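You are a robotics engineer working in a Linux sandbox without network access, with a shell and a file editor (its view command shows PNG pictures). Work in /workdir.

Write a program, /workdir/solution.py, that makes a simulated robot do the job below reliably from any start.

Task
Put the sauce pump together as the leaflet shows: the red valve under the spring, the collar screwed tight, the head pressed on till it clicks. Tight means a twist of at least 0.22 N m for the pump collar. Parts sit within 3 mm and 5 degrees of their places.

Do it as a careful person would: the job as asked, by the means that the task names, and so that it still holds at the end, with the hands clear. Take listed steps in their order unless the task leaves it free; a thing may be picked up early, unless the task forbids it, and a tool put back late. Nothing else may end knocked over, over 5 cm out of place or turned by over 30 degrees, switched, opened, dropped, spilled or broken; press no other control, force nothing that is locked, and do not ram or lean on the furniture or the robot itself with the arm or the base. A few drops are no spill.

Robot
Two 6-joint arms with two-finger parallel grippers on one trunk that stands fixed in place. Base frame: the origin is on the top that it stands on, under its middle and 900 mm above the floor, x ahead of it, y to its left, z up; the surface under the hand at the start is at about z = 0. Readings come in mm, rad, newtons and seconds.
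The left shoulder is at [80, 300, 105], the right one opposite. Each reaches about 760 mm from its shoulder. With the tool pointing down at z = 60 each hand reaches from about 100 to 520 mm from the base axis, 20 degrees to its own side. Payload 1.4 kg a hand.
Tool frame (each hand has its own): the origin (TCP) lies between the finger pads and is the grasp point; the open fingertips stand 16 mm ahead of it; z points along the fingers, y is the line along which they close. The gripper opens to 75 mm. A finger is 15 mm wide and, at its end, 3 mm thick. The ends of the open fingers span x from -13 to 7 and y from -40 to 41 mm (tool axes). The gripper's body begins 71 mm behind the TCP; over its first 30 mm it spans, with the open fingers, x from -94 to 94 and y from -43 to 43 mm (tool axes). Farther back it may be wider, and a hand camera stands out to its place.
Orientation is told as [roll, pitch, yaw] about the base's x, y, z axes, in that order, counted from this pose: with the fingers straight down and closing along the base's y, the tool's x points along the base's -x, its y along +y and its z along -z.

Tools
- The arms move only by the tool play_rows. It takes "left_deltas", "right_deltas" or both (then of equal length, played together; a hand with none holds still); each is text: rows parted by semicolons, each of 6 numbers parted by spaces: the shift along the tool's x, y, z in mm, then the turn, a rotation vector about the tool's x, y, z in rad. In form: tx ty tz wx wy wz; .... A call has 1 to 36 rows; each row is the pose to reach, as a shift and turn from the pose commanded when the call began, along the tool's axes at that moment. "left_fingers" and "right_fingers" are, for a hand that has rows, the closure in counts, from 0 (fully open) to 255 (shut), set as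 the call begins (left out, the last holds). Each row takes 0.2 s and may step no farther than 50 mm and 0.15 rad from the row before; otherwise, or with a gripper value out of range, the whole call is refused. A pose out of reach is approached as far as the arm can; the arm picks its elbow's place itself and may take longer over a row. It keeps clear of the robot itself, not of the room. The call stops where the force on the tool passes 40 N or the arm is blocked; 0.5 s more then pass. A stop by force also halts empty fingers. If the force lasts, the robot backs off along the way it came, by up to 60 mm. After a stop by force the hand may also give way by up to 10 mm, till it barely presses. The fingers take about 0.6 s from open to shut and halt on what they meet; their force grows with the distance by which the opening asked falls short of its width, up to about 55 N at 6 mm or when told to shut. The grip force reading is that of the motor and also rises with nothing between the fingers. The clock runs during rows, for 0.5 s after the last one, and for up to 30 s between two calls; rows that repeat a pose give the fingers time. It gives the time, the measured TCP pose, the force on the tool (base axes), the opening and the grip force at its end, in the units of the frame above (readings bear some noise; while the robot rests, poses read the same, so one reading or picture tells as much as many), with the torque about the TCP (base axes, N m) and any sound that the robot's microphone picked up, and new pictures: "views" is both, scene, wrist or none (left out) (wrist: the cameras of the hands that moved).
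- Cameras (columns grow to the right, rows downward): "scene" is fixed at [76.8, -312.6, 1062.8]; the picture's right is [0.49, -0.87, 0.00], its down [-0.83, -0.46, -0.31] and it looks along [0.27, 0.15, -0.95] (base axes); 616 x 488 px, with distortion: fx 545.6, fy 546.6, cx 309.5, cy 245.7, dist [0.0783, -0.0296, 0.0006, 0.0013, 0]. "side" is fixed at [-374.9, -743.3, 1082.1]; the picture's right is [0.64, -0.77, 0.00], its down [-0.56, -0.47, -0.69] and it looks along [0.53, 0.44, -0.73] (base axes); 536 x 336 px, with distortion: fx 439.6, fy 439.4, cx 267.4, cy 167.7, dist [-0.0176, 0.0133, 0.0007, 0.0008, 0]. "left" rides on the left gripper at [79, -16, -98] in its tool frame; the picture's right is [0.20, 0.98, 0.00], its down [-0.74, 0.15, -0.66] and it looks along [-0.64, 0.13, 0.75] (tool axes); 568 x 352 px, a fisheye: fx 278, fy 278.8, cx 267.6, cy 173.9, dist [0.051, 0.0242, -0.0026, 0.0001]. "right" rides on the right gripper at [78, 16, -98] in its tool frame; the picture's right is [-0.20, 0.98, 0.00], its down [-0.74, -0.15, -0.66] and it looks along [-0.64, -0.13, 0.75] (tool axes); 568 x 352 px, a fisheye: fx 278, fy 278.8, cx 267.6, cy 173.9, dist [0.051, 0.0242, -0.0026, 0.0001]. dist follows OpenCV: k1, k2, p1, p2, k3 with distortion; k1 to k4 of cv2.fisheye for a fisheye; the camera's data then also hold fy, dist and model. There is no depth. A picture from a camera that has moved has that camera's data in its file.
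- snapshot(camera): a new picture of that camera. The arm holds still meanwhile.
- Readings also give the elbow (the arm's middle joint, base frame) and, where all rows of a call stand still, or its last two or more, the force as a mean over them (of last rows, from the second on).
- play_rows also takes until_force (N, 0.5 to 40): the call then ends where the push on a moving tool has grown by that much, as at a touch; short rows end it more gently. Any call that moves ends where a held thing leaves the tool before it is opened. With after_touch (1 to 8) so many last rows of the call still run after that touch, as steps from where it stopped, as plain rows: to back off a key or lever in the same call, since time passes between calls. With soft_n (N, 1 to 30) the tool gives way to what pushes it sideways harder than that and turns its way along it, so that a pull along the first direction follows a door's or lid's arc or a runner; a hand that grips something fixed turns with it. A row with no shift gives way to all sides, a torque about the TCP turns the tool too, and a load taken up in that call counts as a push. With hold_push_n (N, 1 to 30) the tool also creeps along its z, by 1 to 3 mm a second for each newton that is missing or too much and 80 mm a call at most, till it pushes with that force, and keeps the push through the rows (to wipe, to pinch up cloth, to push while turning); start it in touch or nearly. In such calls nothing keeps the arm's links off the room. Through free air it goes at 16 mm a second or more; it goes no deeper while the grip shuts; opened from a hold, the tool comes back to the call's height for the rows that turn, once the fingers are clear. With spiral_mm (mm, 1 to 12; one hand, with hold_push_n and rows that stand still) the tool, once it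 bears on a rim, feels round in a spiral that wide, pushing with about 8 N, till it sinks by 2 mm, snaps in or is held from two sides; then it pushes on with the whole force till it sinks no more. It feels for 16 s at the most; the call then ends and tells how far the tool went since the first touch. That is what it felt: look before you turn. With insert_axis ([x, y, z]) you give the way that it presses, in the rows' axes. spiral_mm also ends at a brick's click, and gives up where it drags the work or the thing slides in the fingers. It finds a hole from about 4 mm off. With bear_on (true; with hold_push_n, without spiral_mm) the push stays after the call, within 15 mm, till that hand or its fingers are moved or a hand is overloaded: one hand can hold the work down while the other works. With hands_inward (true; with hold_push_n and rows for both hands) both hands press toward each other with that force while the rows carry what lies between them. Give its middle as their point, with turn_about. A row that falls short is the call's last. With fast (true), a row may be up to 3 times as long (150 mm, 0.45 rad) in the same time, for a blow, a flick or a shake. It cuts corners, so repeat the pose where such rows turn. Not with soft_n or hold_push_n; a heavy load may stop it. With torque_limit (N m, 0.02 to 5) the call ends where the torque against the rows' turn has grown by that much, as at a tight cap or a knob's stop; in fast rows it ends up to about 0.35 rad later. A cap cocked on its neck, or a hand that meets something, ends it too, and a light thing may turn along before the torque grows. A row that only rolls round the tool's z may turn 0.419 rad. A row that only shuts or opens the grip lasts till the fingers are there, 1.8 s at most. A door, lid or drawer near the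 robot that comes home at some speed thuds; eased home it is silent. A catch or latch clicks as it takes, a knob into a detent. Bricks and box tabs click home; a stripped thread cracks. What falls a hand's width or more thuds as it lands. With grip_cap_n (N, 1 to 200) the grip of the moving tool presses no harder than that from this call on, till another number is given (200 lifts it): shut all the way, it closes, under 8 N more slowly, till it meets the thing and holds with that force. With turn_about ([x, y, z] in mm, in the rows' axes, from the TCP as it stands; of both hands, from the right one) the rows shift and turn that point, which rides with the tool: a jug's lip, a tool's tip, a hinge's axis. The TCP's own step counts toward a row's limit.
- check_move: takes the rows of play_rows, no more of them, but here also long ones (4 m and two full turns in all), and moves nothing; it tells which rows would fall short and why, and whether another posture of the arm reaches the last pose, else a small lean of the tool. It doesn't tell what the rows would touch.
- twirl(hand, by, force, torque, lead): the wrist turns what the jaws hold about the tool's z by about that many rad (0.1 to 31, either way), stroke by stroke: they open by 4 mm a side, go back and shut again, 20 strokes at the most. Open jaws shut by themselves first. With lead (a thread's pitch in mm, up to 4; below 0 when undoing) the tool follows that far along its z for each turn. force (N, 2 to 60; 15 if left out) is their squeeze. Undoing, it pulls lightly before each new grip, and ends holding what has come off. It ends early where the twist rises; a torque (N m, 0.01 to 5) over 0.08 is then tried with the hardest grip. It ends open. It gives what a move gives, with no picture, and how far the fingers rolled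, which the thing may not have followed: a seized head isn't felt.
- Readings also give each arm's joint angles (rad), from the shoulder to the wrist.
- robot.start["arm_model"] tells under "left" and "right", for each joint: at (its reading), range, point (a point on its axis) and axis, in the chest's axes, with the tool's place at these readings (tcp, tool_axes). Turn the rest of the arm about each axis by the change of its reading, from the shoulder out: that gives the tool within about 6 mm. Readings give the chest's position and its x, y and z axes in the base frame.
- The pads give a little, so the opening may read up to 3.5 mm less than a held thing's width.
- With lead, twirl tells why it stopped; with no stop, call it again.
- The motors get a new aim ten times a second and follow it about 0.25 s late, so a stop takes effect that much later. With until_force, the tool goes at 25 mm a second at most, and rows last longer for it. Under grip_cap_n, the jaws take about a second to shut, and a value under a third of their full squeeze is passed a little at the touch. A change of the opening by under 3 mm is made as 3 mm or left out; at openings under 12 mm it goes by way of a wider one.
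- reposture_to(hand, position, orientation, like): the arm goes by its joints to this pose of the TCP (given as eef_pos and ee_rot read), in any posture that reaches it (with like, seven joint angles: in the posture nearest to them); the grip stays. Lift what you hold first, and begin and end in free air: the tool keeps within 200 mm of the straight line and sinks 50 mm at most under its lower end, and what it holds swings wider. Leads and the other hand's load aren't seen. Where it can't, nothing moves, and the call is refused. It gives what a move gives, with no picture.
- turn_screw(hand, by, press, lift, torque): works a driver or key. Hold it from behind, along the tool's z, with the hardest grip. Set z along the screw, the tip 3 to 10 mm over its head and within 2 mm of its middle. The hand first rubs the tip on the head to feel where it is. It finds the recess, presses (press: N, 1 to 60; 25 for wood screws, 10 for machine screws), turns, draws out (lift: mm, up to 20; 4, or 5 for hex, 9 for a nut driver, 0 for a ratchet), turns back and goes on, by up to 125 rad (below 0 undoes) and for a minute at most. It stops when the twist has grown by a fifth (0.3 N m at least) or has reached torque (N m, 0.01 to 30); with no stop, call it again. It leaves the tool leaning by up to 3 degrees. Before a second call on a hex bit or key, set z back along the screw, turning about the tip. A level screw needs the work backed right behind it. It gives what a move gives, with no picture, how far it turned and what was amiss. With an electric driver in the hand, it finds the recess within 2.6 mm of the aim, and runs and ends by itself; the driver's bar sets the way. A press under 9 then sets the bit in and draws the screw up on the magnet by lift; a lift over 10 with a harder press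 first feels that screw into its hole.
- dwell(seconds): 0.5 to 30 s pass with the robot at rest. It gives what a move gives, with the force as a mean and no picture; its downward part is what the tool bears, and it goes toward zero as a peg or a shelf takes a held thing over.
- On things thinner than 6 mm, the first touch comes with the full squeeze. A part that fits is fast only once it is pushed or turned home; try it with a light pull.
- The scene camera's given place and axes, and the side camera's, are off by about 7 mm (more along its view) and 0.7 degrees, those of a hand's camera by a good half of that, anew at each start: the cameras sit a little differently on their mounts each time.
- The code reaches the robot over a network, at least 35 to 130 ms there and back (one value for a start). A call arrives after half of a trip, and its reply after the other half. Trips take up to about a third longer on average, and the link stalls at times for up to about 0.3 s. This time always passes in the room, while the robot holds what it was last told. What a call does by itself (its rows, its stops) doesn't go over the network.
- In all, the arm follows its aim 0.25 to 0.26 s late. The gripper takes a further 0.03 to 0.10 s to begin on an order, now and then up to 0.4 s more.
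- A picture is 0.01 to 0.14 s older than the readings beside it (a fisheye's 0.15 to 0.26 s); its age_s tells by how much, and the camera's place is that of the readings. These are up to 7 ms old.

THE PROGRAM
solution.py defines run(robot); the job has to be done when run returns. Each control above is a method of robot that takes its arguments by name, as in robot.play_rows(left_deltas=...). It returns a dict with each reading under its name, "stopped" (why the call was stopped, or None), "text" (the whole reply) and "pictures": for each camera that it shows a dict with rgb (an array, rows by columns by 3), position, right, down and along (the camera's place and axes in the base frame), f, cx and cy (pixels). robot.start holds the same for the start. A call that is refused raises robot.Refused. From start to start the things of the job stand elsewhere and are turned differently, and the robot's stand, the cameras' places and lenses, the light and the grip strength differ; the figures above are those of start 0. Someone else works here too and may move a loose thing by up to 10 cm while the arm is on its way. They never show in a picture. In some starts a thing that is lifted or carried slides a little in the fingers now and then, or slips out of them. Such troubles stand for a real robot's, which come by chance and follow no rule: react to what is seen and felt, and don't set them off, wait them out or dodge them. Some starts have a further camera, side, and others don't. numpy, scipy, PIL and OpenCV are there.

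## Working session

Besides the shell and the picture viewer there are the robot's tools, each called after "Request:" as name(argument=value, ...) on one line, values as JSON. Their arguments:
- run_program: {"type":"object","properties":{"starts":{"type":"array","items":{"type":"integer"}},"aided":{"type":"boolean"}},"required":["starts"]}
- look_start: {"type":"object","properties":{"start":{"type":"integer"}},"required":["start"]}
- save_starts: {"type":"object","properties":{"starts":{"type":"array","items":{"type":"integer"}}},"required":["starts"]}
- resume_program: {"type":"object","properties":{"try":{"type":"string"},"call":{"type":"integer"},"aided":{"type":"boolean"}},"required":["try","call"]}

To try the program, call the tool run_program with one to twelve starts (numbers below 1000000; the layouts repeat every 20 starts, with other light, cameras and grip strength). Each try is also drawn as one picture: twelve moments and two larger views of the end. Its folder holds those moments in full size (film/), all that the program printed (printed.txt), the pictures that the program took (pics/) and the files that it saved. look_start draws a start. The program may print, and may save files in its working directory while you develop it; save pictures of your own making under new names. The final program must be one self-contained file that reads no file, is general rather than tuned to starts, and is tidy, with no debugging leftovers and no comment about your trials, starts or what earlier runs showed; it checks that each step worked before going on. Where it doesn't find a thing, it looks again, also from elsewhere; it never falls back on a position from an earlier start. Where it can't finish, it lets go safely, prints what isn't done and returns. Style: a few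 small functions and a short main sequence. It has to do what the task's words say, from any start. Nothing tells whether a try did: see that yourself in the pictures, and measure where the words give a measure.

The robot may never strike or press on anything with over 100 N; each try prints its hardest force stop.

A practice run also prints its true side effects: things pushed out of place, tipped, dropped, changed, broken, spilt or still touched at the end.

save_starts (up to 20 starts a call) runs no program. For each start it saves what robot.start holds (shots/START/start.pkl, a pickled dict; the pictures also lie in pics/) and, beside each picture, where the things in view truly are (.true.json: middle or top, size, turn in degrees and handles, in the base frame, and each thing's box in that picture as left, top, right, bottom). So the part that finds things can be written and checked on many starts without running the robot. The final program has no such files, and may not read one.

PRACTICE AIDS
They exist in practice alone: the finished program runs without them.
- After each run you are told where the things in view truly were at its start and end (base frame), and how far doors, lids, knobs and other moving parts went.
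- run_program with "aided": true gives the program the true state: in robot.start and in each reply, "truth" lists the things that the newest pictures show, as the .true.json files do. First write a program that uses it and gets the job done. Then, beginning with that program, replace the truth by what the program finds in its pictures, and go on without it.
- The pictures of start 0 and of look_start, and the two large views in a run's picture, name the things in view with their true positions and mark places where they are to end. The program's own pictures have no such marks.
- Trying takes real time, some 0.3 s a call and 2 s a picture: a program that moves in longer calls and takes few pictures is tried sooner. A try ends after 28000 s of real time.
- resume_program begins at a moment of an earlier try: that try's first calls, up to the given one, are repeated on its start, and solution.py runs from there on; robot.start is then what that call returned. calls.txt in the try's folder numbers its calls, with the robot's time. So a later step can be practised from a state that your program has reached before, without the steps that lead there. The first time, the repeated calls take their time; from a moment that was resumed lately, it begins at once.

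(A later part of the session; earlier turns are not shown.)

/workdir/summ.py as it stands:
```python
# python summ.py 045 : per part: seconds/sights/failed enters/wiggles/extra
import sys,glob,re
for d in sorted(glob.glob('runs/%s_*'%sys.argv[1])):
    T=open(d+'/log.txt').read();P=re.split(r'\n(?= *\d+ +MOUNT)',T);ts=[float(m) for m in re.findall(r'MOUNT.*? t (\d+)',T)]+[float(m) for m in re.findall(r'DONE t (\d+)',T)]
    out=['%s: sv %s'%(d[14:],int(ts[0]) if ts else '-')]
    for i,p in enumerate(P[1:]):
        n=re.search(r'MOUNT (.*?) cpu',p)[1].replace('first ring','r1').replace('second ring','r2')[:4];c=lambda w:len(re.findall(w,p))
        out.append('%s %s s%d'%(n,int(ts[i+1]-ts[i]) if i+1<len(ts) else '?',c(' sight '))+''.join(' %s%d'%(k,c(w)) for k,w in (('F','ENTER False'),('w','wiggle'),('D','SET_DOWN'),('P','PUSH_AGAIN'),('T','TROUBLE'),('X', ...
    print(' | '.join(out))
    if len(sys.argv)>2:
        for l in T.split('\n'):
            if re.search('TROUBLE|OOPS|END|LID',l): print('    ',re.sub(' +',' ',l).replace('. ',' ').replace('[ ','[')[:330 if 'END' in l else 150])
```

```bash
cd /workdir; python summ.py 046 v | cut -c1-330
```

```text
160: sv 217 | lid 72 s4 | barr 139 s4 | valv 56 s4 | spri 361 s32 F7 D1 | plun 284 s5 P1 T1 | coll 389 s12 F1 w3 X1 | r1 80 s4 | r2 92 s4 w1 | head ? s1 D2 T2
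      622 TROUBLE the plunger is not where it was
      658 LID 0.51/0.69 [0.7 -2.5 96.4] t2.1 y-1.2 TRUE [0 -1 94.] t0 dy0 stand 4.] t0 y143 err [-1.7 0.6 2.3] T t0 y142
      683 LID 0.42/0.65 [2.3 0.9 96 ] t1.8 y2.0 TRUE [0 1 94.] t0 dy0 stand 4.] t0 y140 err [1.1 -1.6 2.3] T t0 y142
     1053 TROUBLE a place is out of the left arm's reach
     1108 LID 0.49/0.64 [1 -1.3 97 ] t2.3 y1.0 TRUE [1 0 94.] t0 dy0 stand 4.] t0 y141 err [0.4 -0.6 2.3] T t0 y142
     1116 TROUBLE something is in the fingers' way
     1158 LID 0.49/0.65 [1.7 -1.5 96.7] t2.2 y-0.2 TRUE [1 0 94.] t0 dy0 stand 4.] t0 y142 err [0.2 -1.1 2.3] T t0 y142
     1163 OOPS ['g_work 225 bring', 'g_work 51 take', 'g_work 33 approach', 'f_job 49 look', 'a_core 463 look'] KeyboardInterrupt: out of time
     1166 END lid [1 0 94.] t0 dy0; barrel [1 0 34.] t0 dy33; valve [1 0 40.] t180 dy96; spring [2 1 56.] t0 dy-110; plunger [2 0 102.] t1 dy69; collar [1 0 108.] t0 dy-112; first ring [2 0 134.] t0 dy154; second ring [2 0 146.] t0 dy148; head [62 238 0.] t0 dy8;
161: sv 292 | lid 71 s5 | barr 134 s4 w1 | valv 60 s4 | spri 120 s12 F2 | plun 107 s5 | coll 752 s8 T4 X1 | r1 73 s5 | r2 93 s4 w1 | head 170 s5 D1
      448 LID 0.46/0.45 [-1.4 0.8 96.3] t0.8 y0.3 TRUE [1 -1 94.] t0 dy0 stand 3.] t0 y-91 err [1.2 -0.6 0.9] T t0 y-90
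      455 TROUBLE the collar is not where it was
      496 LID 0.46/0.47 [-1.3 0.6 95.3] t0.7 y-0.9 TRUE [1 -1 94.] t0 dy0 stand 63.] t0 y-89 err [3 1.7 0.9] T t0 y-90
      500 TROUBLE the collar is not where it was
      539 LID 0.45/0.42 [-1.3 0.7 95.3] t0.7 y-0.3 TRUE [1 -1 94.] t0 dy0 stand 63.] t0 y-90 err [2.8 1.4 0.9] T t0 y-90
      543 TROUBLE the collar is not where it was
      582 LID 0.43/0.43 [-1.3 0.3 95.3] t0.8 y-0.7 TRUE [1 -1 94.] t0 dy0 stand 63.] t0 y-89 err [2.3 1.6 0.9] T t0 y-90
      589 TROUBLE the collar is not where it was
      629 LID 0.44/0.43 [-1.2 0.1 95.7] t0.8 y-0.9 TRUE [1 -1 94.] t0 dy0 stand 63.] t0 y-89 err [2.4 1.2 0.9] T t0 y-90
      975 LID 0.49/0.41 [-1.2 -0.6 96.4] t1.2 y-0.7 TRUE [1 1 94.] t0 dy0 stand 63.] t0 y-90 err [1.8 0.2 0.9] T t0 y-90
      978 END lid [1 1 94.] t0 dy0; barrel [1 1 34.] t0 dy104; valve [1 0 40.] t1 dy2; spring [1 0 56.] t1 dy9; plunger [1 1 102.] t0 dy-30; collar [1 1 108.] t0 dy60; first ring [1 1 134.] t0 dy59; second ring [1 1 146.] t0 dy-15; head [1 1 187.] t2 dy0;
      983 END lid [1 1 94.] t0 dy0; barrel [1 1 34.] t0 dy104; valve [1 0 40.] t1 dy2; spring [1 0 56.] t1 dy9; plunger [1 1 102.] t0 dy-30; collar [1 1 108.] t0 dy60; first ring [1 1 134.] t0 dy59; second ring [1 1 146.] t0 dy-15; head [1 1 187.] t2 dy0;
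162: sv 228 | lid 75 s4 | barr 112 s5 | valv 399 s4 D2 T1 | spri 136 s3 D1 | plun 103 s4 | coll 332 s14 F1 w3 X1 | r1 127 s8 F1 w3 | r2 158 s5 D1 | head 114 s5 P1
      227 TROUBLE the valve is not where it was
      266 LID 0.50/0.44 [0.8 1 96 ] t1.0 y0.9 TRUE [0 -1 94.] t0 dy0 stand 4.] t0 y-18 err [2 -0.5 1.9] T t0 y-17
      530 LID 0.49/0.55 [-1.5 0 96.9] t0.9 y-0.1 TRUE [0 1 94.] t0 dy0 stand 4.] t0 y-17 err [0.4 -2.4 1.9] T t0 y-17
      947 LID 0.49/0.48 [1.1 1.6 95.5] t1.2 y1.8 TRUE [1 0 94.] t0 dy0 stand 4.] t0 y-19 err [1.1 -0.4 1.9] T t0 y-17
      950 END lid [1 0 94.] t0 dy0; barrel [1 0 34.] t0 dy-40; valve [1 0 40.] t0 dy90; spring [1 0 56.] t0 dy-122; plunger [1 0 102.] t0 dy-113; collar [1 0 108.] t0 dy25; first ring [1 0 134.] t0 dy149; second ring [1 0 146.] t0 dy16; head [1 -0 188.] t1 dy-1;
      968 UNSEATED LID [4.3 -6.7 0 ] 0.00 TRUE [0 0 94.] t0 dy1
      977 LID 0.50/0.44 [-2.5 0.3 96.6] t1.1 y-1.2 TRUE [0 0 94.] t0 dy1 stand 4.] t0 y-15 err [2.6 -3.8 1.9] T t0 y-17
      983 END lid [0 0 94.] t0 dy1; barrel [1 0 34.] t0 dy-38; valve [1 0 40.] t0 dy91; spring [1 0 56.] t0 dy-124; plunger [1 0 102.] t0 dy-119; collar [0 0 108.] t0 dy27; first ring [1 0 134.] t0 dy150; second ring [1 0 146.] t0 dy13; head [1 -0 188.] t1 dy-7;
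165: sv 218 | lid 168 s5 w1 T1 | barr 93 s4 | valv 440 s7 F1 D2 P1 T1 | spri 250 s12 F2 D1 | plun 139 s6 F1 | coll ? s16 F2 w4 D2 T2
      85 TROUBLE the lid is not where it was
      373 TROUBLE the valve is not where it was
      411 LID 0.49/0.40 [0.5 -0 95.4] t1.4 y-0.7 TRUE [0 0 94.] t0 dy1 stand 63.] t0 y99 err [-0.3 -0.5 0.8] T t0 y98
      683 LID 0.45/0.40 [1.3 -0.5 94.9] t1.5 y-0.5 TRUE [1 0 94.] t0 dy0 stand  63.] t0 y99 err [0 0.1 0.8] T t0 y98
      699 TROUBLE play_rows was refused: row 14 steps farther than a row can; nothing moved
      758 LID 0.46/0.39 [1.5 -0.2 95.3] t1.7 y-1.1 TRUE [0 0 94.] t0 dy0 stand 63.] t0 y99 err [-1.7 -1.6 0.8] T t0 y98
      766 TROUBLE the fingers did not close on the part as they should
      805 LID 0.44/0.41 [1.7 -0.1 95.2] t1.6 y-1.0 TRUE [0 0 94.] t0 dy0 stand 63.] t0 y99 err [-1.2 -1.5 0.8] T t0 y98
     1043 OOPS ['g_work 342 advance', 'g_work 307 screw_tight', 'g_work 283 turn_stroke', 'a_core 300 play', 'a_core 443 call'] KeyboardInterrupt: out of t
     1046 END lid [1 0 94.] t0 dy0; barrel [1 0 35.] t2 dy-89; valve [2 0 41.] t178 dy-22; spring [2 0 57.] t2 dy-64; plunger [1 0 104.] t0 dy125; collar [1 0 111.] t0 dy-168; first ring [-151 -130 -0.] t0 dy-176; second ring [55 -263 -0.] t0 dy61; head [126 -66 -2.] t26 dy-121;
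171: sv 292 | lid 80 s4 | barr 286 s0 T1 X1 | valv 53 s4 | spri 530 s4 D2 T1 X1 | plun ? s4 D1 T2
      159 TROUBLE the barrel slipped out of the fingers
      203 LID 0.42/0.52 [-0.1 -2.2 94.7] t1.5 y-0.3 TRUE [0 -1 94.] t0 dy0 stand 63.] t0 y121 err [1.5 0.1 1.1] T t0 y120
      298 TROUBLE the spring slipped out of the fingers
      343 LID 0.35/0.52 [0.1 -2.4 94.9] t1.3 y0.5 TRUE [0 -1 94.] t0 dy0 stand 63.] t0 y120 err [1.5 0.2 1.1] T t0 y120
      585 TROUBLE the plunger is not to be seen on the pump
      632 LID 0.35/0.54 [0.1 -2.6 95.1] t1.3 y0.6 TRUE [0 -1 94.] t0 dy0 stand 63.] t0 y120 err [1 0.4 1.1] T t0 y120
      744 TROUBLE the plunger is nowhere to be seen
      787 LID 0.36/0.52 [0.3 -2.5 95.4] t1.3 y1.0 TRUE [0 -1 94.] t0 dy0 stand 63.] t0 y120 err [1.3 0.6 1.1] T t0 y120
      846 OOPS ['f_job 183 survey_again', 'f_job 131 locate', 'f_job 85 look_round', 'f_job 49 look', 'a_core 463 look'] KeyboardInterrupt: out of time
      849 END lid [0 -1 94.] t0 dy0; barrel [-1 -98 -32.] t88 dy19; valve [3 -9 10.] t0 dy-6; spring [-14 21 -4.] t90 dy-99; collar [-69 -113 -0.] t0 dy-31; first ring [-59 -195 -0.] t0 dy-67; second ring [-53 -272 -0.] t0 dy106; head [-126 -215 0.] t0 dy166;
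174: sv 243 | lid 113 s7 F1 w2 | barr 134 s4 | valv 170 s3 D1 | spri 182 s8 F1 D1 | plun 112 s4 | coll 328 s12 F1 w2 X1 | r1 80 s4 | r2 186 s4 w1 D1 | head 157 s14 F1 w2 P2
      513 LID 0.41/0.43 [2 -1.1 96.5] t1.0 y-2.0 TRUE [0 1 94.] t0 dy0 stand ] t0 y-173 err [0.5 -2.3 0.5] T t0 y-175
      936 LID 0.47/0.51 [2.7 -1.3 97.2] t1.2 y-1.9 TRUE [0 0 94.] t0 dy0 stand ] t0 y-174 err [-0.4 -5.4 0.5] T t0 y-176
      939 END lid [0 0 94.] t0 dy0; barrel [1 0 34.] t0 dy87; valve [1 0 40.] t0 dy141; spring [1 0 56.] t0 dy39; plunger [0 0 102.] t0 dy42; collar [0 0 108.] t0 dy-143; first ring [0 0 134.] t0 dy105; second ring [1 0 146.] t180 dy-164; head [-0 0 189.] t2 dy0;
      954 UNSEATED LID [3.6 -3.7 0 ] 4.00 TRUE [0 2 97.] t3 dy1
      967 LID 0.46/0.53 [5.2 -0.8 99.6] t3.6 y-1.0 TRUE [0 2 97.] t3 dy1 stand ] t0 y-174 err [2.3 -2.3 0.5] T t0 y-175
     1029 LID 0.48/0.51 [3.3 -0.6 96.8] t0.9 y-2.0 TRUE [0 1 94.] t0 dy0 stand ] t0 y-174 err [0.6 -3.8 0.5] T t0 y-176
     1034 END lid [0 1 94.] t0 dy0; barrel [0 1 34.] t0 dy87; valve [0 1 40.] t0 dy142; spring [1 1 56.] t0 dy39; plunger [0 1 102.] t0 dy42; collar [0 1 108.] t0 dy-141; first ring [-1 1 134.] t0 dy107; second ring [-1 1 146.] t180 dy-164; head [-0 1 189.] t1 dy0;
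175: sv 362 | lid 154 s11 F2 w4 | barr 600 s8 w1 D1 T3 X1 | valv 123 s4 D1 | spri 67 s4 | plun 91 s3 | coll 287 s10 X1 | r1 79 s5 w1 | r2 177 s6 F1 w2 D1 | head 120 s7 w1
      280 TROUBLE no hand can press on the barrel
      321 LID 0.50/0.42 [-1.2 0.3 94.6] t1.2 y0.1 TRUE [1 -1 94.] t0 dy0 stand 2.] t0 y-90 err [0.9 -0.4 0.3] T t0 y-89
      321 TROUBLE no hand can press on the barrel
      358 LID 0.51/0.42 [-1.1 0.1 94.9] t1.3 y-0.0 TRUE [1 -1 94.] t0 dy0 stand 2.] t0 y-89 err [0.7 -0.3 0.3] T t0 y-89
      408 TROUBLE the barrel slipped out of the fingers
      447 LID 0.51/0.44 [-1.2 0.3 94.5] t1.2 y-0.3 TRUE [1 -1 94.] t0 dy0 stand 2.] t0 y-89 err [0.8 -0.2 0.3] T t0 y-89
      724 LID 0.45/0.43 [-1.4 0.7 94.7] t1.1 y0.2 TRUE [1 -1 94.] t0 dy0 stand 62.] t0 y-90 err [1.1 0.4 0.3] T t0 y-89
     1126 LID 0.51/0.52 [-0.1 1.5 94.9] t1.0 y1.1 TRUE [0 0 94.] t0 dy0 stand 62.] t0 y-92 err [1.4 0.1 0.3] T t0 y-90
     1129 END lid [0 0 94.] t0 dy0; barrel [0 -1 34.] t0 dy70; valve [0 -1 40.] t0 dy109; spring [1 -1 56.] t0 dy-165; plunger [0 0 102.] t0 dy-16; collar [0 0 108.] t0 dy69; first ring [0 0 134.] t0 dy44; second ring [0 0 146.] t180 dy145; head [-0 0 188.] t3 dy1;
     1134 END lid [0 0 94.] t0 dy0; barrel [0 -1 34.] t0 dy70; valve [0 -1 40.] t0 dy109; spring [1 -1 56.] t0 dy-165; plunger [0 0 102.] t0 dy-16; collar [0 0 108.] t0 dy69; first ring [0 0 134.] t0 dy44; second ring [0 0 146.] t180 dy145; head [-0 0 188.] t3 dy1;
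177: sv 531 | lid 95 s6 | barr 77 s4 | valv 569 s4 D3 T2 | spri 425 s8 F1 D1 T2 X1 | plun 99 s4 | coll ? s14 F2 w4
      375 TROUBLE something is in the fingers' way
      415 LID 0.46/0.41 [-0.2 0.3 95.2] t1.5 y-0.2 TRUE [0 0 94.] t0 dy-1 stand 65.] t0 y-68 err [1.2 1 2.8] T t0 y-68
      423 TROUBLE something is in the fingers' way
      462 LID 0.44/0.40 [0.4 0.2 95.5] t1.4 y-1.1 TRUE [0 0 94.] t0 dy-1 stand 65.] t0 y-67 err [1.4 0.5 2.8] T t0 y-68
      547 TROUBLE the left arm was stopped on its way
      585 LID 0.47/0.50 [-2.8 1.5 95.7] t1.5 y1.2 TRUE [1 0 94.] t0 dy0 stand 5.] t0 y-65 err [-1.1 1.4 2.8] T t0 y-64
      594 TROUBLE the left arm was stopped on its way
      633 LID 0.46/0.36 [-0.8 0.8 94.9] t1.3 y-1.0 TRUE [1 0 94.] t0 dy0 stand 65.] t0 y-63 err [0.7 0.8 2.8] T t0 y-64
      790 LID 0.49/0.42 [-1.7 1.9 95.2] t1.5 y1.5 TRUE [-1 -1 94.] t0 dy0 stand 5.] t0 y-65 err [-1.4 1.3 2.8] T t0 y-64
      953 OOPS ['g_work 304 screw_tight', 'a_core 360 settle', 'a_core 339 slide', 'a_core 300 play', 'a_core 443 call'] KeyboardInterrupt: out of time
      956 END lid [0 1 94.] t0 dy0; barrel [0 0 34.] t1 dy53; valve [1 0 40.] t179 dy-52; spring [1 0 56.] t1 dy84; plunger [0 1 102.] t1 dy-61; collar [0 1 109.] t0 dy83; first ring [117 -69 -0.] t0 dy-9; second ring [184 12 -0.] t0 dy-118; head [86 -279 0.] t0 dy138;
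178: sv 156 | lid 145 s9 F1 w2 | barr 77 s4 | valv 62 s5 | spri 80 s7 F1 | plun 97 s3 | coll 346 s9 w3 X1 | r1 175 s5 T2 X4 | r2 74 s3 | head 105 s6 P1
      397 LID 0.46/0.43 [1.5 1.1 94.8] t1.2 y-0.9 TRUE [1 0 94.] t0 dy0 stand 64.] t0 y25 err [2.1 -0.7 2 ] T t0 y24
      592 TROUBLE something is in the fingers' way
      632 LID 0.47/0.44 [1 0.7 94.6] t1.3 y-0.8 TRUE [0 -1 94.] t0 dy0 stand 64.] t0 y25 err [1.4 -2.5 2 ] T t0 y24
      641 TROUBLE the left arm has no free way
      798 LID 0.52/0.45 [0.6 0.5 94.9] t1.2 y-0.2 TRUE [0 -1 94.] t0 dy0 stand 64.] t0 y24 err [1.5 -1.9 2 ] T t0 y24
      801 END lid [0 -1 94.] t0 dy0; barrel [0 -1 34.] t0 dy168; valve [0 -1 40.] t0 dy153; spring [0 0 56.] t0 dy-134; plunger [0 -1 102.] t0 dy-156; collar [0 -1 108.] t0 dy-74; first ring [0 -1 134.] t0 dy75; second ring [0 -1 146.] t0 dy46; head [-1 -1 188.] t2 dy2;
      822 UNSEATED LID [-2.3 -7.5 0 ] 0.00 TRUE [-1 -1 94.] t0 dy0
      831 LID 0.52/0.52 [2.9 1 95.4] t1.0 y0.3 TRUE [-1 -1 94.] t0 dy0 stand 64.] t0 y24 err [-0.7 0.1 2 ] T t0 y24
      837 END lid [-1 -1 94.] t0 dy0; barrel [-1 -1 34.] t0 dy169; valve [0 0 40.] t0 dy153; spring [-1 0 56.] t0 dy-134; plunger [-1 -1 102.] t0 dy-158; collar [-1 -1 108.] t0 dy-73; first ring [-1 -1 134.] t0 dy79; second ring [-1 -1 146.] t0 dy50; head [-0 -1 188.] t2 dy-1;
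179: sv 158 | lid 93 s4 | barr 73 s4 | valv 181 s4 D1 | spri ? s34 F5 D1 P7 T4
      276 TROUBLE something is in the fingers' way
      316 LID 0.50/0.37 [-0.5 -1 95.9] t1.1 y0.2 TRUE [0 -1 94.] t0 dy0 stand 4.] t0 y159 err [1.3 -1.1 1.7] T t0 y159
      492 TROUBLE the fingers did not close on the part as they should
      531 LID 0.53/0.40 [-0.6 -1.1 95.5] t1.2 y0.1 TRUE [0 0 94.] t0 dy0 stand 4.] t0 y159 err [0.7 -0.7 1.7] T t0 y159
      802 TROUBLE the spring is not where it was
      802 TROUBLE the spring would not go into its place
      802 OOPS ['File "solution 16 run', 'g_work 388 mount', 'g_work 384 persist'] dev.Trouble: the spring would not go into its place
      805 END lid [0 -1 94.] t0 dy0; barrel [0 -1 34.] t0 dy-126; valve [0 -1 81.] t1 dy-119; spring [2 9 123.] t35 dy-159; plunger [167 -27 0.] t0 dy110; collar [69 208 -0.] t0 dy-65; first ring [190 94 -0.] t0 dy123; second ring [202 22 -0.] t0 dy-131; head [5 -113 0.] t0 dy-85;
```

```bash
cd /workdir; wc src/*.py; ls
```

```text
   472   2854  22318 src/a_core.py
   256   1812  13715 src/b_shapes.py
   286   2207  16874 src/c_see.py
   107    850   7138 src/d_calib.py
   193   1369  10030 src/e_plan.py
   228   1364  12044 src/f_job.py
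   390   2392  19330 src/g_work.py
    22     91    817 src/h_main.py
  1954  12939 102266 total
__pycache__
dev.py
ed.py
exp.py
fit0.py
free.pkl
lib0.py
mont.py
old
p1.py
pics
plot.py
runs
shots
solution.py
src
start0
summ.py
t_a.py
t_c.py
t_cal.py
t_cal2.py
t_cap.py
t_cmd.py
t_cmd2.py
t_coil.py
t_col.py
t_col2.py
t_col3.py
t_corp.py
t_cr.py
t_d.py
t_diag.py
t_diag2.py
t_dim.py
t_e.py
t_e2.py
t_f.py
t_fix.py
t_fix2.py
t_fix3.py
t_free.py
t_h.py
t_j.py
t_k.py
t_l.py
t_lab.py
t_lab2.py
t_lid.py
t_m.py
t_p.py
t_plan.py
t_prof.py
t_q.py
t_r.py
t_reg.py
t_s.py
t_show.py
t_v.py
t_w.py
t_x.py
tbl.py
tbl.txt
v
```

```bash
cd /workdir; cat src/g_work.py
```

```text
# ---------------------------------------------------------------- handling parts

def plan_carry(bench, part):
    """The first carry of the best way to the pump, and whether it ends there or at a stop on the board."""
    @cache
    def stops():
        spots = free_spots(part, bench.board, things)
        return [np.concatenate(column) for column in
                zip(*(stop for spot in spots for stop in stops_at(spot, arms, part, bench.board, grasps, things)))]

    arms, grasps, things, starts = bench.arms, grasps_of(part), bench.things(part), same_poses(part, part.pose)
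    taking, step = [ease_at_rest(arms, start, grasps, things) + bench.whim for start in starts], len(SPINS) // part.turns
    at_pump = ease_at_pump(arms, part, bench.crock.pose, grasps, things)
    plain = (tilt(grasps.tools) > 120 * DEG) & ((part.name == "barrel") | ~steep(arms[0], grasps))
    for anyhow, count in ((False, 0), (False, 1), (True, 0), (False, 2), (True, 1), (True, 2)):
        ends = bench.crock.pose @ SPINS[::step]
        putting = spun(np.where(plain | anyhow, at_pump, -np.inf))[::step]
        for _ in range(count):
            ends, leaving, retaking = stops()
            putting = leaving + (retaking + putting.max(0) + grasps.merits).max((1, 2, 3), keepdims=True)
        carry = best_carry(arms, grasps, starts, taking, ends, putting)
        if carry.score > GRAZING / 2 + min(0, np.max(taking + grasps.merits)):
            break
    if not np.isfinite(carry.score):
        raise Trouble(f"the {part.name} lies where no hand can take it")
    return carry, count == 0


def approach(bench, arm, tool, thing, covers, point):
    """Brings the open hand near a tool pose; returns the move by which its own camera corrects a point of a thing."""
    bench.park(bench.rig.other(arm))
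    bench.travel(arm, arm.model.solve(tool @ shift(-BACK_OFF * Z)))
    pose, score = glimpse(bench.look(arm.name), thing, point, covers + [bench.board])
    move = place(pose @ shift(point)) - place(thing.pose @ shift(point))
    if score < 0.18 or norm(move) > 9:
        raise Trouble(f"the {thing.name} is not where it was")
    return shift(move)


def close_on(arm, tool, width):
    arm.slide(tool @ shift(-14 * Z), opening=min(75, width + SPARE))
    if arm.settle(tool, PINCH, 6) > 6:
        raise Trouble("something is in the fingers' way")
    arm.grip(0)
    if not -5 < arm.opening() - width < 3:
        raise Trouble("the fingers did not close on the part as they should")


def take(bench, part, carry):
    arm = carry.arm
    start = approach(bench, arm, carry.start @ carry.tool, part.at(carry.start), bench.covers(part),
                     place(carry.tool @ shift(PINCH))) @ carry.start
    close_on(arm, start @ carry.tool, carry.width)
    hold = inv(arm.pose()) @ start
    arm.load, arm.source, arm.hold = part, start, shift(-Y * place(hold @ carry.tool @ shift(PINCH))[1]) @ hold


def let_go(arm):
    arm.load = None
    arm.grip(min(75, arm.opening() + SPARE))
    arm.slide(arm.pose() @ shift(-BACK_OFF * Z))


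def set_down(bench, arm, pose):
    tool = pose @ inv(arm.hold)
    bench.travel(arm, arm.model.solve(shift(LIFT * Z) @ tool))
    arm.settle(shift(12 * Z) @ tool, PINCH)
    arm.lower(shift(-6 * Z) @ tool, PINCH, 5)
    let_go(arm)


def watch(bench, arm, height, tools=()):
    """Sets the other arm's camera on the pump, along the line on which this arm's fingers close; it leaves room for these tool poses."""
    target, other, side = place(bench.crock.pose @ shift(height * Z)), bench.rig.other(arm), arm.pose()[:3, 1]
    side = side * np.sign(side @ (place(other.model.links(other.joints())[0]) - target))
    then = [joints for joints in map(arm.model.solve, tools) if room(joints) > 0]
    if not bench.take_post(other, target, 22 if height > 150 else 30, 190, side, then):
        raise Trouble("the other hand cannot watch the pump")


def both_views(bench, arm):
    return [bench.look(arm.name), bench.look(bench.rig.other(arm).name)]


def landmark(bench, target):
    """A part of the pump together with the fitted ones that show where it is; with its freedoms and the other things."""
    names = {"barrel": ["lid"], "plunger": ["collar", "first ring", "second ring"]}.get(target.name, [])
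    others = [bench.parts[name] for name in names if bench.parts[name] in bench.fitted]
    sway, spin = ((0.8 if others else 2.5), 0) if target.name == "plunger" else (0.4, 1.5)
    loose = freedoms((2.5, 2.5, 0.3 if target.name == "crock" else 1.5), (sway, sway, spin), (NECK_TOP - target.seat) * Z)
    return Thing(target.name, joined(target, *others), target.pose), loose, bench.covers(target, *others)


def sight_on_pump(bench, arm, part, loose, pivot, target, height):
    """With both hands' cameras: how a part lies at the pump and how well that fits. The pump's pose is brought up to
    date by the target, as this arm has it."""
    marks, marks_loose, covers = landmark(bench, target)
    views, held, tries = both_views(bench, arm), part is arm.load, []
    for wide in (1, 3):
        tries.append(fit_pair(views, [part, marks], [wide * loose, marks_loose], [pivot, height * Z],
                              [cover for cover in covers if cover is not part], wide, riding=not held))
        if min(score for _, score in tries[0]) > 0.3:
            break
    (pose, score), (seen, sure) = max(tries, key=lambda fits: fits[0][1] * fits[1][1] * (1.25 if fits is tries[0] else 1))
    if sure < 0.08 or target is bench.crock and norm(place(seen - target.pose)) > 9:
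        raise Trouble(f"the {target.name} is not where it was")
    neck, spin = shift((NECK_TOP - target.seat) * Z), turn(Z, yaw(inv(target.pose) @ seen))
    bench.move_pump(shift(place((seen - target.pose) @ neck)) @ target.pose @ spin @ inv(target.pose))
    target.pose = seen if target.name == "plunger" else target.pose
    return pose if held else target.pose @ inv(seen) @ pose, score


def sight(bench, arm, gate, entered=False):
    """Brings the poses of the held part and of the pump up to date."""
    part, pivot = arm.load, place(inv(arm.hold) @ shift(PINCH))[2] * Z
    turns = (7, 7, 7) if part.name == "head" else (2, 2, 2) if part.name == "lid" else (0.8, 2, 0.8)
    loose = freedoms((1.5, 0.4, 1.5), turns, pivot, arm.hold[:3, :3])
    pose, score = sight_on_pump(bench, arm, part, loose, pivot, bench.parts[gate.target], gate.other)
    if score > 0.2:
        part.pose, arm.hold = pose, inv(arm.pose()) @ pose
    elif not entered:
        raise Trouble(f"the {part.name} is not in the fingers as it should be")


def offset(bench, part, gate):
    """Where the part's rim is, seen from the rim that it has to pass, in the crock's axes."""
    return place(part.pose @ shift(gate.own * Z) - bench.parts[gate.target].pose @ shift(gate.other * Z)) @ bench.crock.pose[:3, :3]


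def tool_at(bench, arm, gate, spin, away):
    """The tool's pose that holds the part upright, with its rim this far from the gate's."""
    at_gate = shift(place(bench.parts[gate.target].pose @ shift(gate.other * Z) - bench.crock.pose)) @ bench.crock.pose
    return at_gate @ shift(away - gate.own * Z) @ spin @ inv(arm.hold)


def line_up(bench, arm, gate, spin, away):
    """Brings the held part just over a gate."""
    for within in (0.9, 1.2, 1.5, 1.5):
        goal, point = tool_at(bench, arm, gate, spin, away), place(arm.hold @ shift(gate.own * Z))
        if norm(to_row(inv(arm.pose()) @ goal) / [8, 8, 8, 0.025, 0.025, 0.025]) > 1:
            arm.slide(goal)
        arm.arrive(point, place(goal @ shift(point)))
        sight(bench, arm, gate)
        if norm((offset(bench, arm.load, gate) - away) * [1, 1, 0.25]) < within and tilt(inv(bench.crock.pose) @ arm.load.pose) < 2.5 * DEG:
            break


def enter(bench, arm, gate, spin, away, force):
    """Lowers the held part through a gate, feeling about if it meets the rim; tells whether it is through."""
    def lower(push):
        goal = tool_at(bench, arm, gate, spin, offset(bench, part, gate) * [1, 1, 0] - gate.depth * Z)
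        return gate.depth - arm.lower(goal, point, push)

    def is_in(felt):
        sight(bench, arm, gate, entered=True)
        return bench.rig.snaps > snaps or min(felt, -offset(bench, part, gate)[2]) > gate.inside

    part, point, snaps = arm.load, place(arm.hold @ shift(gate.own * Z)), bench.rig.snaps
    arm.arrive(point, place(tool_at(bench, arm, gate, spin, away) @ shift(point)), HOVER + gate.narrows + 2)
    sunk = lower(force)
    for radius in gate.feel:
        if sunk < gate.inside + 0.6 and bench.rig.snaps == snaps:
            arm.wiggle(point, radius)
            sunk = lower(force)
    return is_in(sunk) or norm(offset(bench, part, gate)[:2]) < gate.catch and is_in(lower(part.force))


def insert(bench, arm, spin):
    """Leads the held part through its gates, lifting it and looking again whenever it stays on a rim."""
    part = arm.load
    low = bench.crock.pose @ spin @ shift(lowest_hold(part, inv(arm.hold)) * Z) @ inv(arm.hold)
    watch(bench, arm, part.mouth, [shift(-20 * Z) @ low, low @ shift(-BACK_OFF * Z)])
    sight(bench, arm, part.gates[0])
    for gate in part.gates:
        for attempt in range(8):
            away = np.sqrt(max(attempt - 1, 0)) * turn(Z, 2.4 * attempt)[:3, 0] / 2 + (HOVER + gate.blocked * (attempt == 0)) * Z
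            turned = spin @ turn(Z, DEG * np.sign(attempt) * (-1) ** attempt * (part.name == "lid"))
            line_up(bench, arm, gate, turned, away)
            if enter(bench, arm, gate, turned, away, gate.force + min(attempt, 3) * 2 * (gate.catch > 0)):
                break
            arm.slide(shift((HOVER + 6 - offset(bench, part, gate)[2]) * bench.rig.up) @ arm.pose())
        else:
            raise Trouble(f"the {part.name} does not go in")


def straighten(bench, arm, spin):
    """Sets the held head square on the stem, which leaves it some play."""
    part, gate = arm.load, arm.load.gates[0]
    for _ in range(4):
        sight(bench, arm, gate, entered=True)
        if norm(to_row(inv(bench.crock.pose @ spin) @ part.pose)[3:]) < 1.5 * DEG:
            break
        arm.settle(tool_at(bench, arm, gate, spin, offset(bench, part, gate) * Z), place(arm.hold))


def push_down(bench, arm, spin):
    """Takes the held part down the pump as far as the fingers can, leaves it there and looks how it sits."""
    part, low = arm.load, lowest_hold(arm.load, inv(arm.hold))
    goal = place(inv(bench.crock.pose) @ part.pose) * [1, 1, 0] + (low - (12 if low == part.seat else 4)) * Z
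    force = 7 if part.name == "head" and bench.rig.snaps else part.force
    arm.lower(bench.crock.pose @ shift(goal) @ spin @ inv(arm.hold), place(arm.hold), force)
    if part.name == "head":
        watch(bench, arm, part.mouth, [arm.pose() @ shift(-BACK_OFF * Z)])
        straighten(bench, arm, spin)
    let_go(arm)
    if part.name not in SUNK:
        inspect(bench, arm, part)


def inspect(bench, arm, part):
    """Finds how a part sits on the pump."""
    target = bench.parts[part.gates[-1].target]
    watch(bench, arm, (part.seat + part.grips[0][0] + min(part.mouth, BARREL_TOP)) / 2)
    height = max(bench.height(part), part.seat)
    part.pose = bench.crock.pose @ turn(Z, yaw(inv(bench.crock.pose) @ part.pose)) @ shift(height * Z)
    loose = freedoms((0.7, 0.7, 4), (part.sway, part.sway, part.sway * (part.turns < 24)), part.middle)
    part.pose, score = sight_on_pump(bench, arm, part, loose, min(part.mouth - height, part.length) * Z, target, part.gates[-1].other)
    if score < 0.15:
        raise Trouble(f"the {part.name} is not to be seen on the pump")


def bring(bench, part):
    """Puts a loose part on the pump, or else lays it where that can be done from."""
    carry, to_pump = plan_carry(bench, part)
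    take(bench, part, carry)
    carry.arm.slide(shift(LIFT * Z) @ carry.arm.pose(), 8)
    if to_pump:
        spin = inv(bench.crock.pose) @ carry.end
        bench.travel(carry.arm, carry.arm.model.solve(carry.end @ shift(arrival(part) * Z) @ inv(carry.arm.hold)))
        insert(bench, carry.arm, spin)
        push_down(bench, carry.arm, spin)
    else:
        set_down(bench, carry.arm, carry.end)
        bench.find_again(part)


def push_again(bench, part):
    """Takes a new hold of a part that is on the pump but not home."""
    sleeves = [bench.parts[name] for name in ("barrel", "collar") if part.name == "lid" and bench.parts[name] in bench.fitted]
    grasps, things, crock = grasps_of(part), bench.things(part, *sleeves), bench.crock.pose
    start = part.pose if part.turns < 24 else crock @ shift(bench.height(part) * Z)
    end = crock @ turn(Z, yaw(inv(crock) @ start) - wrap(yaw(inv(crock) @ start), 2 * np.pi / part.turns))
    carry = best_carry(bench.arms, grasps, [start], [ease_at_rest(bench.arms, start, grasps, things) + bench.whim],
                       [end], ease_at_pump(bench.arms, part, end, grasps, things)[None])
    if not np.isfinite(carry.score):
        raise Trouble(f"no hand can push the {part.name} home")
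    take(bench, part, carry)
    if part.name == "lid":
        carry.arm.slide(shift(8 * bench.rig.up) @ carry.arm.pose())
        insert(bench, carry.arm, inv(crock) @ end)
    push_down(bench, carry.arm, inv(crock) @ end)


def press(bench, barrel):
    """Presses the barrel home, with the fingertips on its rim."""
    lid, clear, low = bench.parts["lid"], bench.height(barrel) + barrel.length + 20, BARREL_TOP - 6
    options = axis_grasps(bench.arms, bench.crock.pose, (clear + 6, low + 12), 30, bench.things(barrel))
    arm, tools, scores = max(options, key=lambda option: option[2].max())
    if not np.isfinite(scores.max()):
        raise Trouble("no hand can press on the barrel")
    tool, up = tools[scores.argmax()], bench.rig.up
    bench.move_pump(approach(bench, arm, tool, lid, bench.covers(lid), 20 * Z))
    aim = shift(place(bench.crock.pose - tool @ shift(FINGERTIP))) @ tool
    arm.slide(shift(clear * up) @ aim, opening=24)
    arm.settle(shift((clear - 8) * up) @ aim, FINGERTIP)
    left = arm.lower(shift(low * up) @ aim, FINGERTIP, barrel.force)
    barrel.pose = bench.crock.pose @ shift((low + left - 2 - barrel.length) * Z)
    arm.slide(shift(15 * Z) @ arm.pose())
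    arm.slide(arm.pose() @ shift(-35 * Z), opening=75)
    inspect(bench, arm, barrel)


def turn_stroke(arm, path):
    """Turns what the fingers hold along these joints, at last in small steps; tells whether it took a firm twist."""
    path = path + arm.aim - path[0]
    stopped = arm.play([*path[1:], path[-1]], torque_limit=0.3)["stopped"]
    for _ in range(10 if stopped else 0):
        at = norm(path - arm.aim, axis=1).argmin()
        if arm.reading("torque") @ arm.rig.up > TIGHT or at == len(path) - 1:
            break
        arm.play([arm.aim + (path[at + 1] - path[at]) / 2] * 2, trust=0)
    tight = arm.reading("torque") @ arm.rig.up > TIGHT
    arm.play([arm.joints()] * 2)
    return tight


def screw_tight(bench, collar):
    """Turns the collar stroke by stroke, with the hand leaning past the stem, until it takes a firm twist."""
    def sweep(option):
        runs = np.tile(option[2], 2) > GRAZING / 2
        lengths = [np.argmin(np.append(runs[start:start + 25], False)) for start in range(72)]
        start = max(range(72), key=lambda start: (lengths[start], np.tile(option[2], 2)[start:start + lengths[start]].sum()))
        return option[0], option[1][np.arange(start, start + lengths[start])[::-1] % 72]

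    options = axis_grasps(bench.arms, bench.crock.pose, [127], 58, bench.things(collar))
    arm, tools = max(map(sweep, options), key=lambda option: len(option[1]))
    if len(tools) < 6:
        raise Trouble("no hand has room to turn the collar")
    tools = approach(bench, arm, tools[len(tools) // 2], collar, bench.covers(collar), collar.middle) @ tools
    path = arm.model.solve(tools)
    arm.slide(tools[len(tools) // 2], opening=58)
    for _ in range(int(1700 / (5 * len(tools) - 5))):
        arm.play(path[norm(path - arm.joints(), axis=1).argmin()::-1])
        arm.settle(tools[0], PINCH)
        arm.grip(0)
        arm.slide(shift(-1.5 * bench.rig.up) @ arm.pose(), trust=0)
        tight = turn_stroke(arm, path)
        arm.grip(58)
        if tight:
            arm.slide(arm.pose() @ shift(-BACK_OFF * Z), opening=75)
            collar.pose = bench.crock.pose @ shift((collar.seat + 1) * Z)
            return arm
    raise Trouble("the collar does not come tight")


def is_home(bench, part):
    local = inv(bench.crock.pose) @ part.pose
    level = abs(local[2, 2]) > np.cos(part.lean * DEG)
    return bench.height(part) < part.seat + part.spare and level and (part.name != "head" or bench.rig.snaps and abs(yaw(local)) < 3 * DEG)


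def free_hands(bench):
    """Leaves what a hand holds on the pump if it is there, or else where it came from."""
    for arm in bench.arms:
        arm.ease_off()
        if arm.load and not bench.on_pump(arm.load) and arm.load not in bench.fitted:
            arm.slide(shift(np.clip(arrival(arm.load) - bench.height(arm.load), 0, LIFT) * Z) @ arm.pose())
            bench.park(bench.rig.other(arm))
            set_down(bench, arm, arm.source)
        elif arm.load or arm.opening() < 70:
            let_go(arm)


def advance(bench, part):
    """Does what is next needed to get a part into its place; tells whether it is there now."""
    tight = part.name != "collar"
    if not bench.on_pump(part):
        bring(bench, part)
    elif part.name == "barrel":
        press(bench, part)
    elif part.name == "collar" and bench.height(part) < part.free:
        inspect(bench, screw_tight(bench, part), part)
        tight = True
    elif not is_home(bench, part):
        push_again(bench, part)
    if not (bench.on_pump(part) and is_home(bench, part) and tight):
        return False
    bench.fitted.append(part)
    bench.seat(bench.fitted[:-1] if part.name in SUNK else bench.fitted)
    return True


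def keep_seated(bench, lid):
    """Sets the lid back if it has left its seat, as it lifts with whatever sticks in it; tells whether it was there."""
    pose, stand = bench.find_lid()
    local = inv(stand) @ pose
    if local[2, 3] < lid.seat + lid.spare and tilt(local) < lid.lean * DEG:
        return True
    if bench.parts["collar"] in bench.fitted:
        lid.grips = ((31, 46), (27, 46))
        grasps_of.cache_clear()
    lid.pose, bench.crock.pose = pose, stand
    try:
        push_again(bench, lid)
    finally:
        bench.seat(bench.fitted)
    return False


def persist(bench, step, part):
    """Repeats a step until it tells that the part is in its place, and looks afresh whenever something goes wrong."""
    troubled, bench.whim = False, 0
    for _ in range(12):
        try:
            if troubled:
                free_hands(bench)
                bench.survey_again(part)
            troubled = False
            if step(bench, part):
                return
        except Trouble as trouble:
            print(f"Looking again, as {trouble}.")
            troubled, bench.whim = True, np.float32(bench.random.normal(0, 2, (2, len(SPINS), 1)))
    raise Trouble(f"the {part.name} would not go into its place")


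def mount(bench, part):
    persist(bench, advance, part)
    if part.name in ("plunger", "head"):
        persist(bench, keep_seated, bench.parts["lid"])
```

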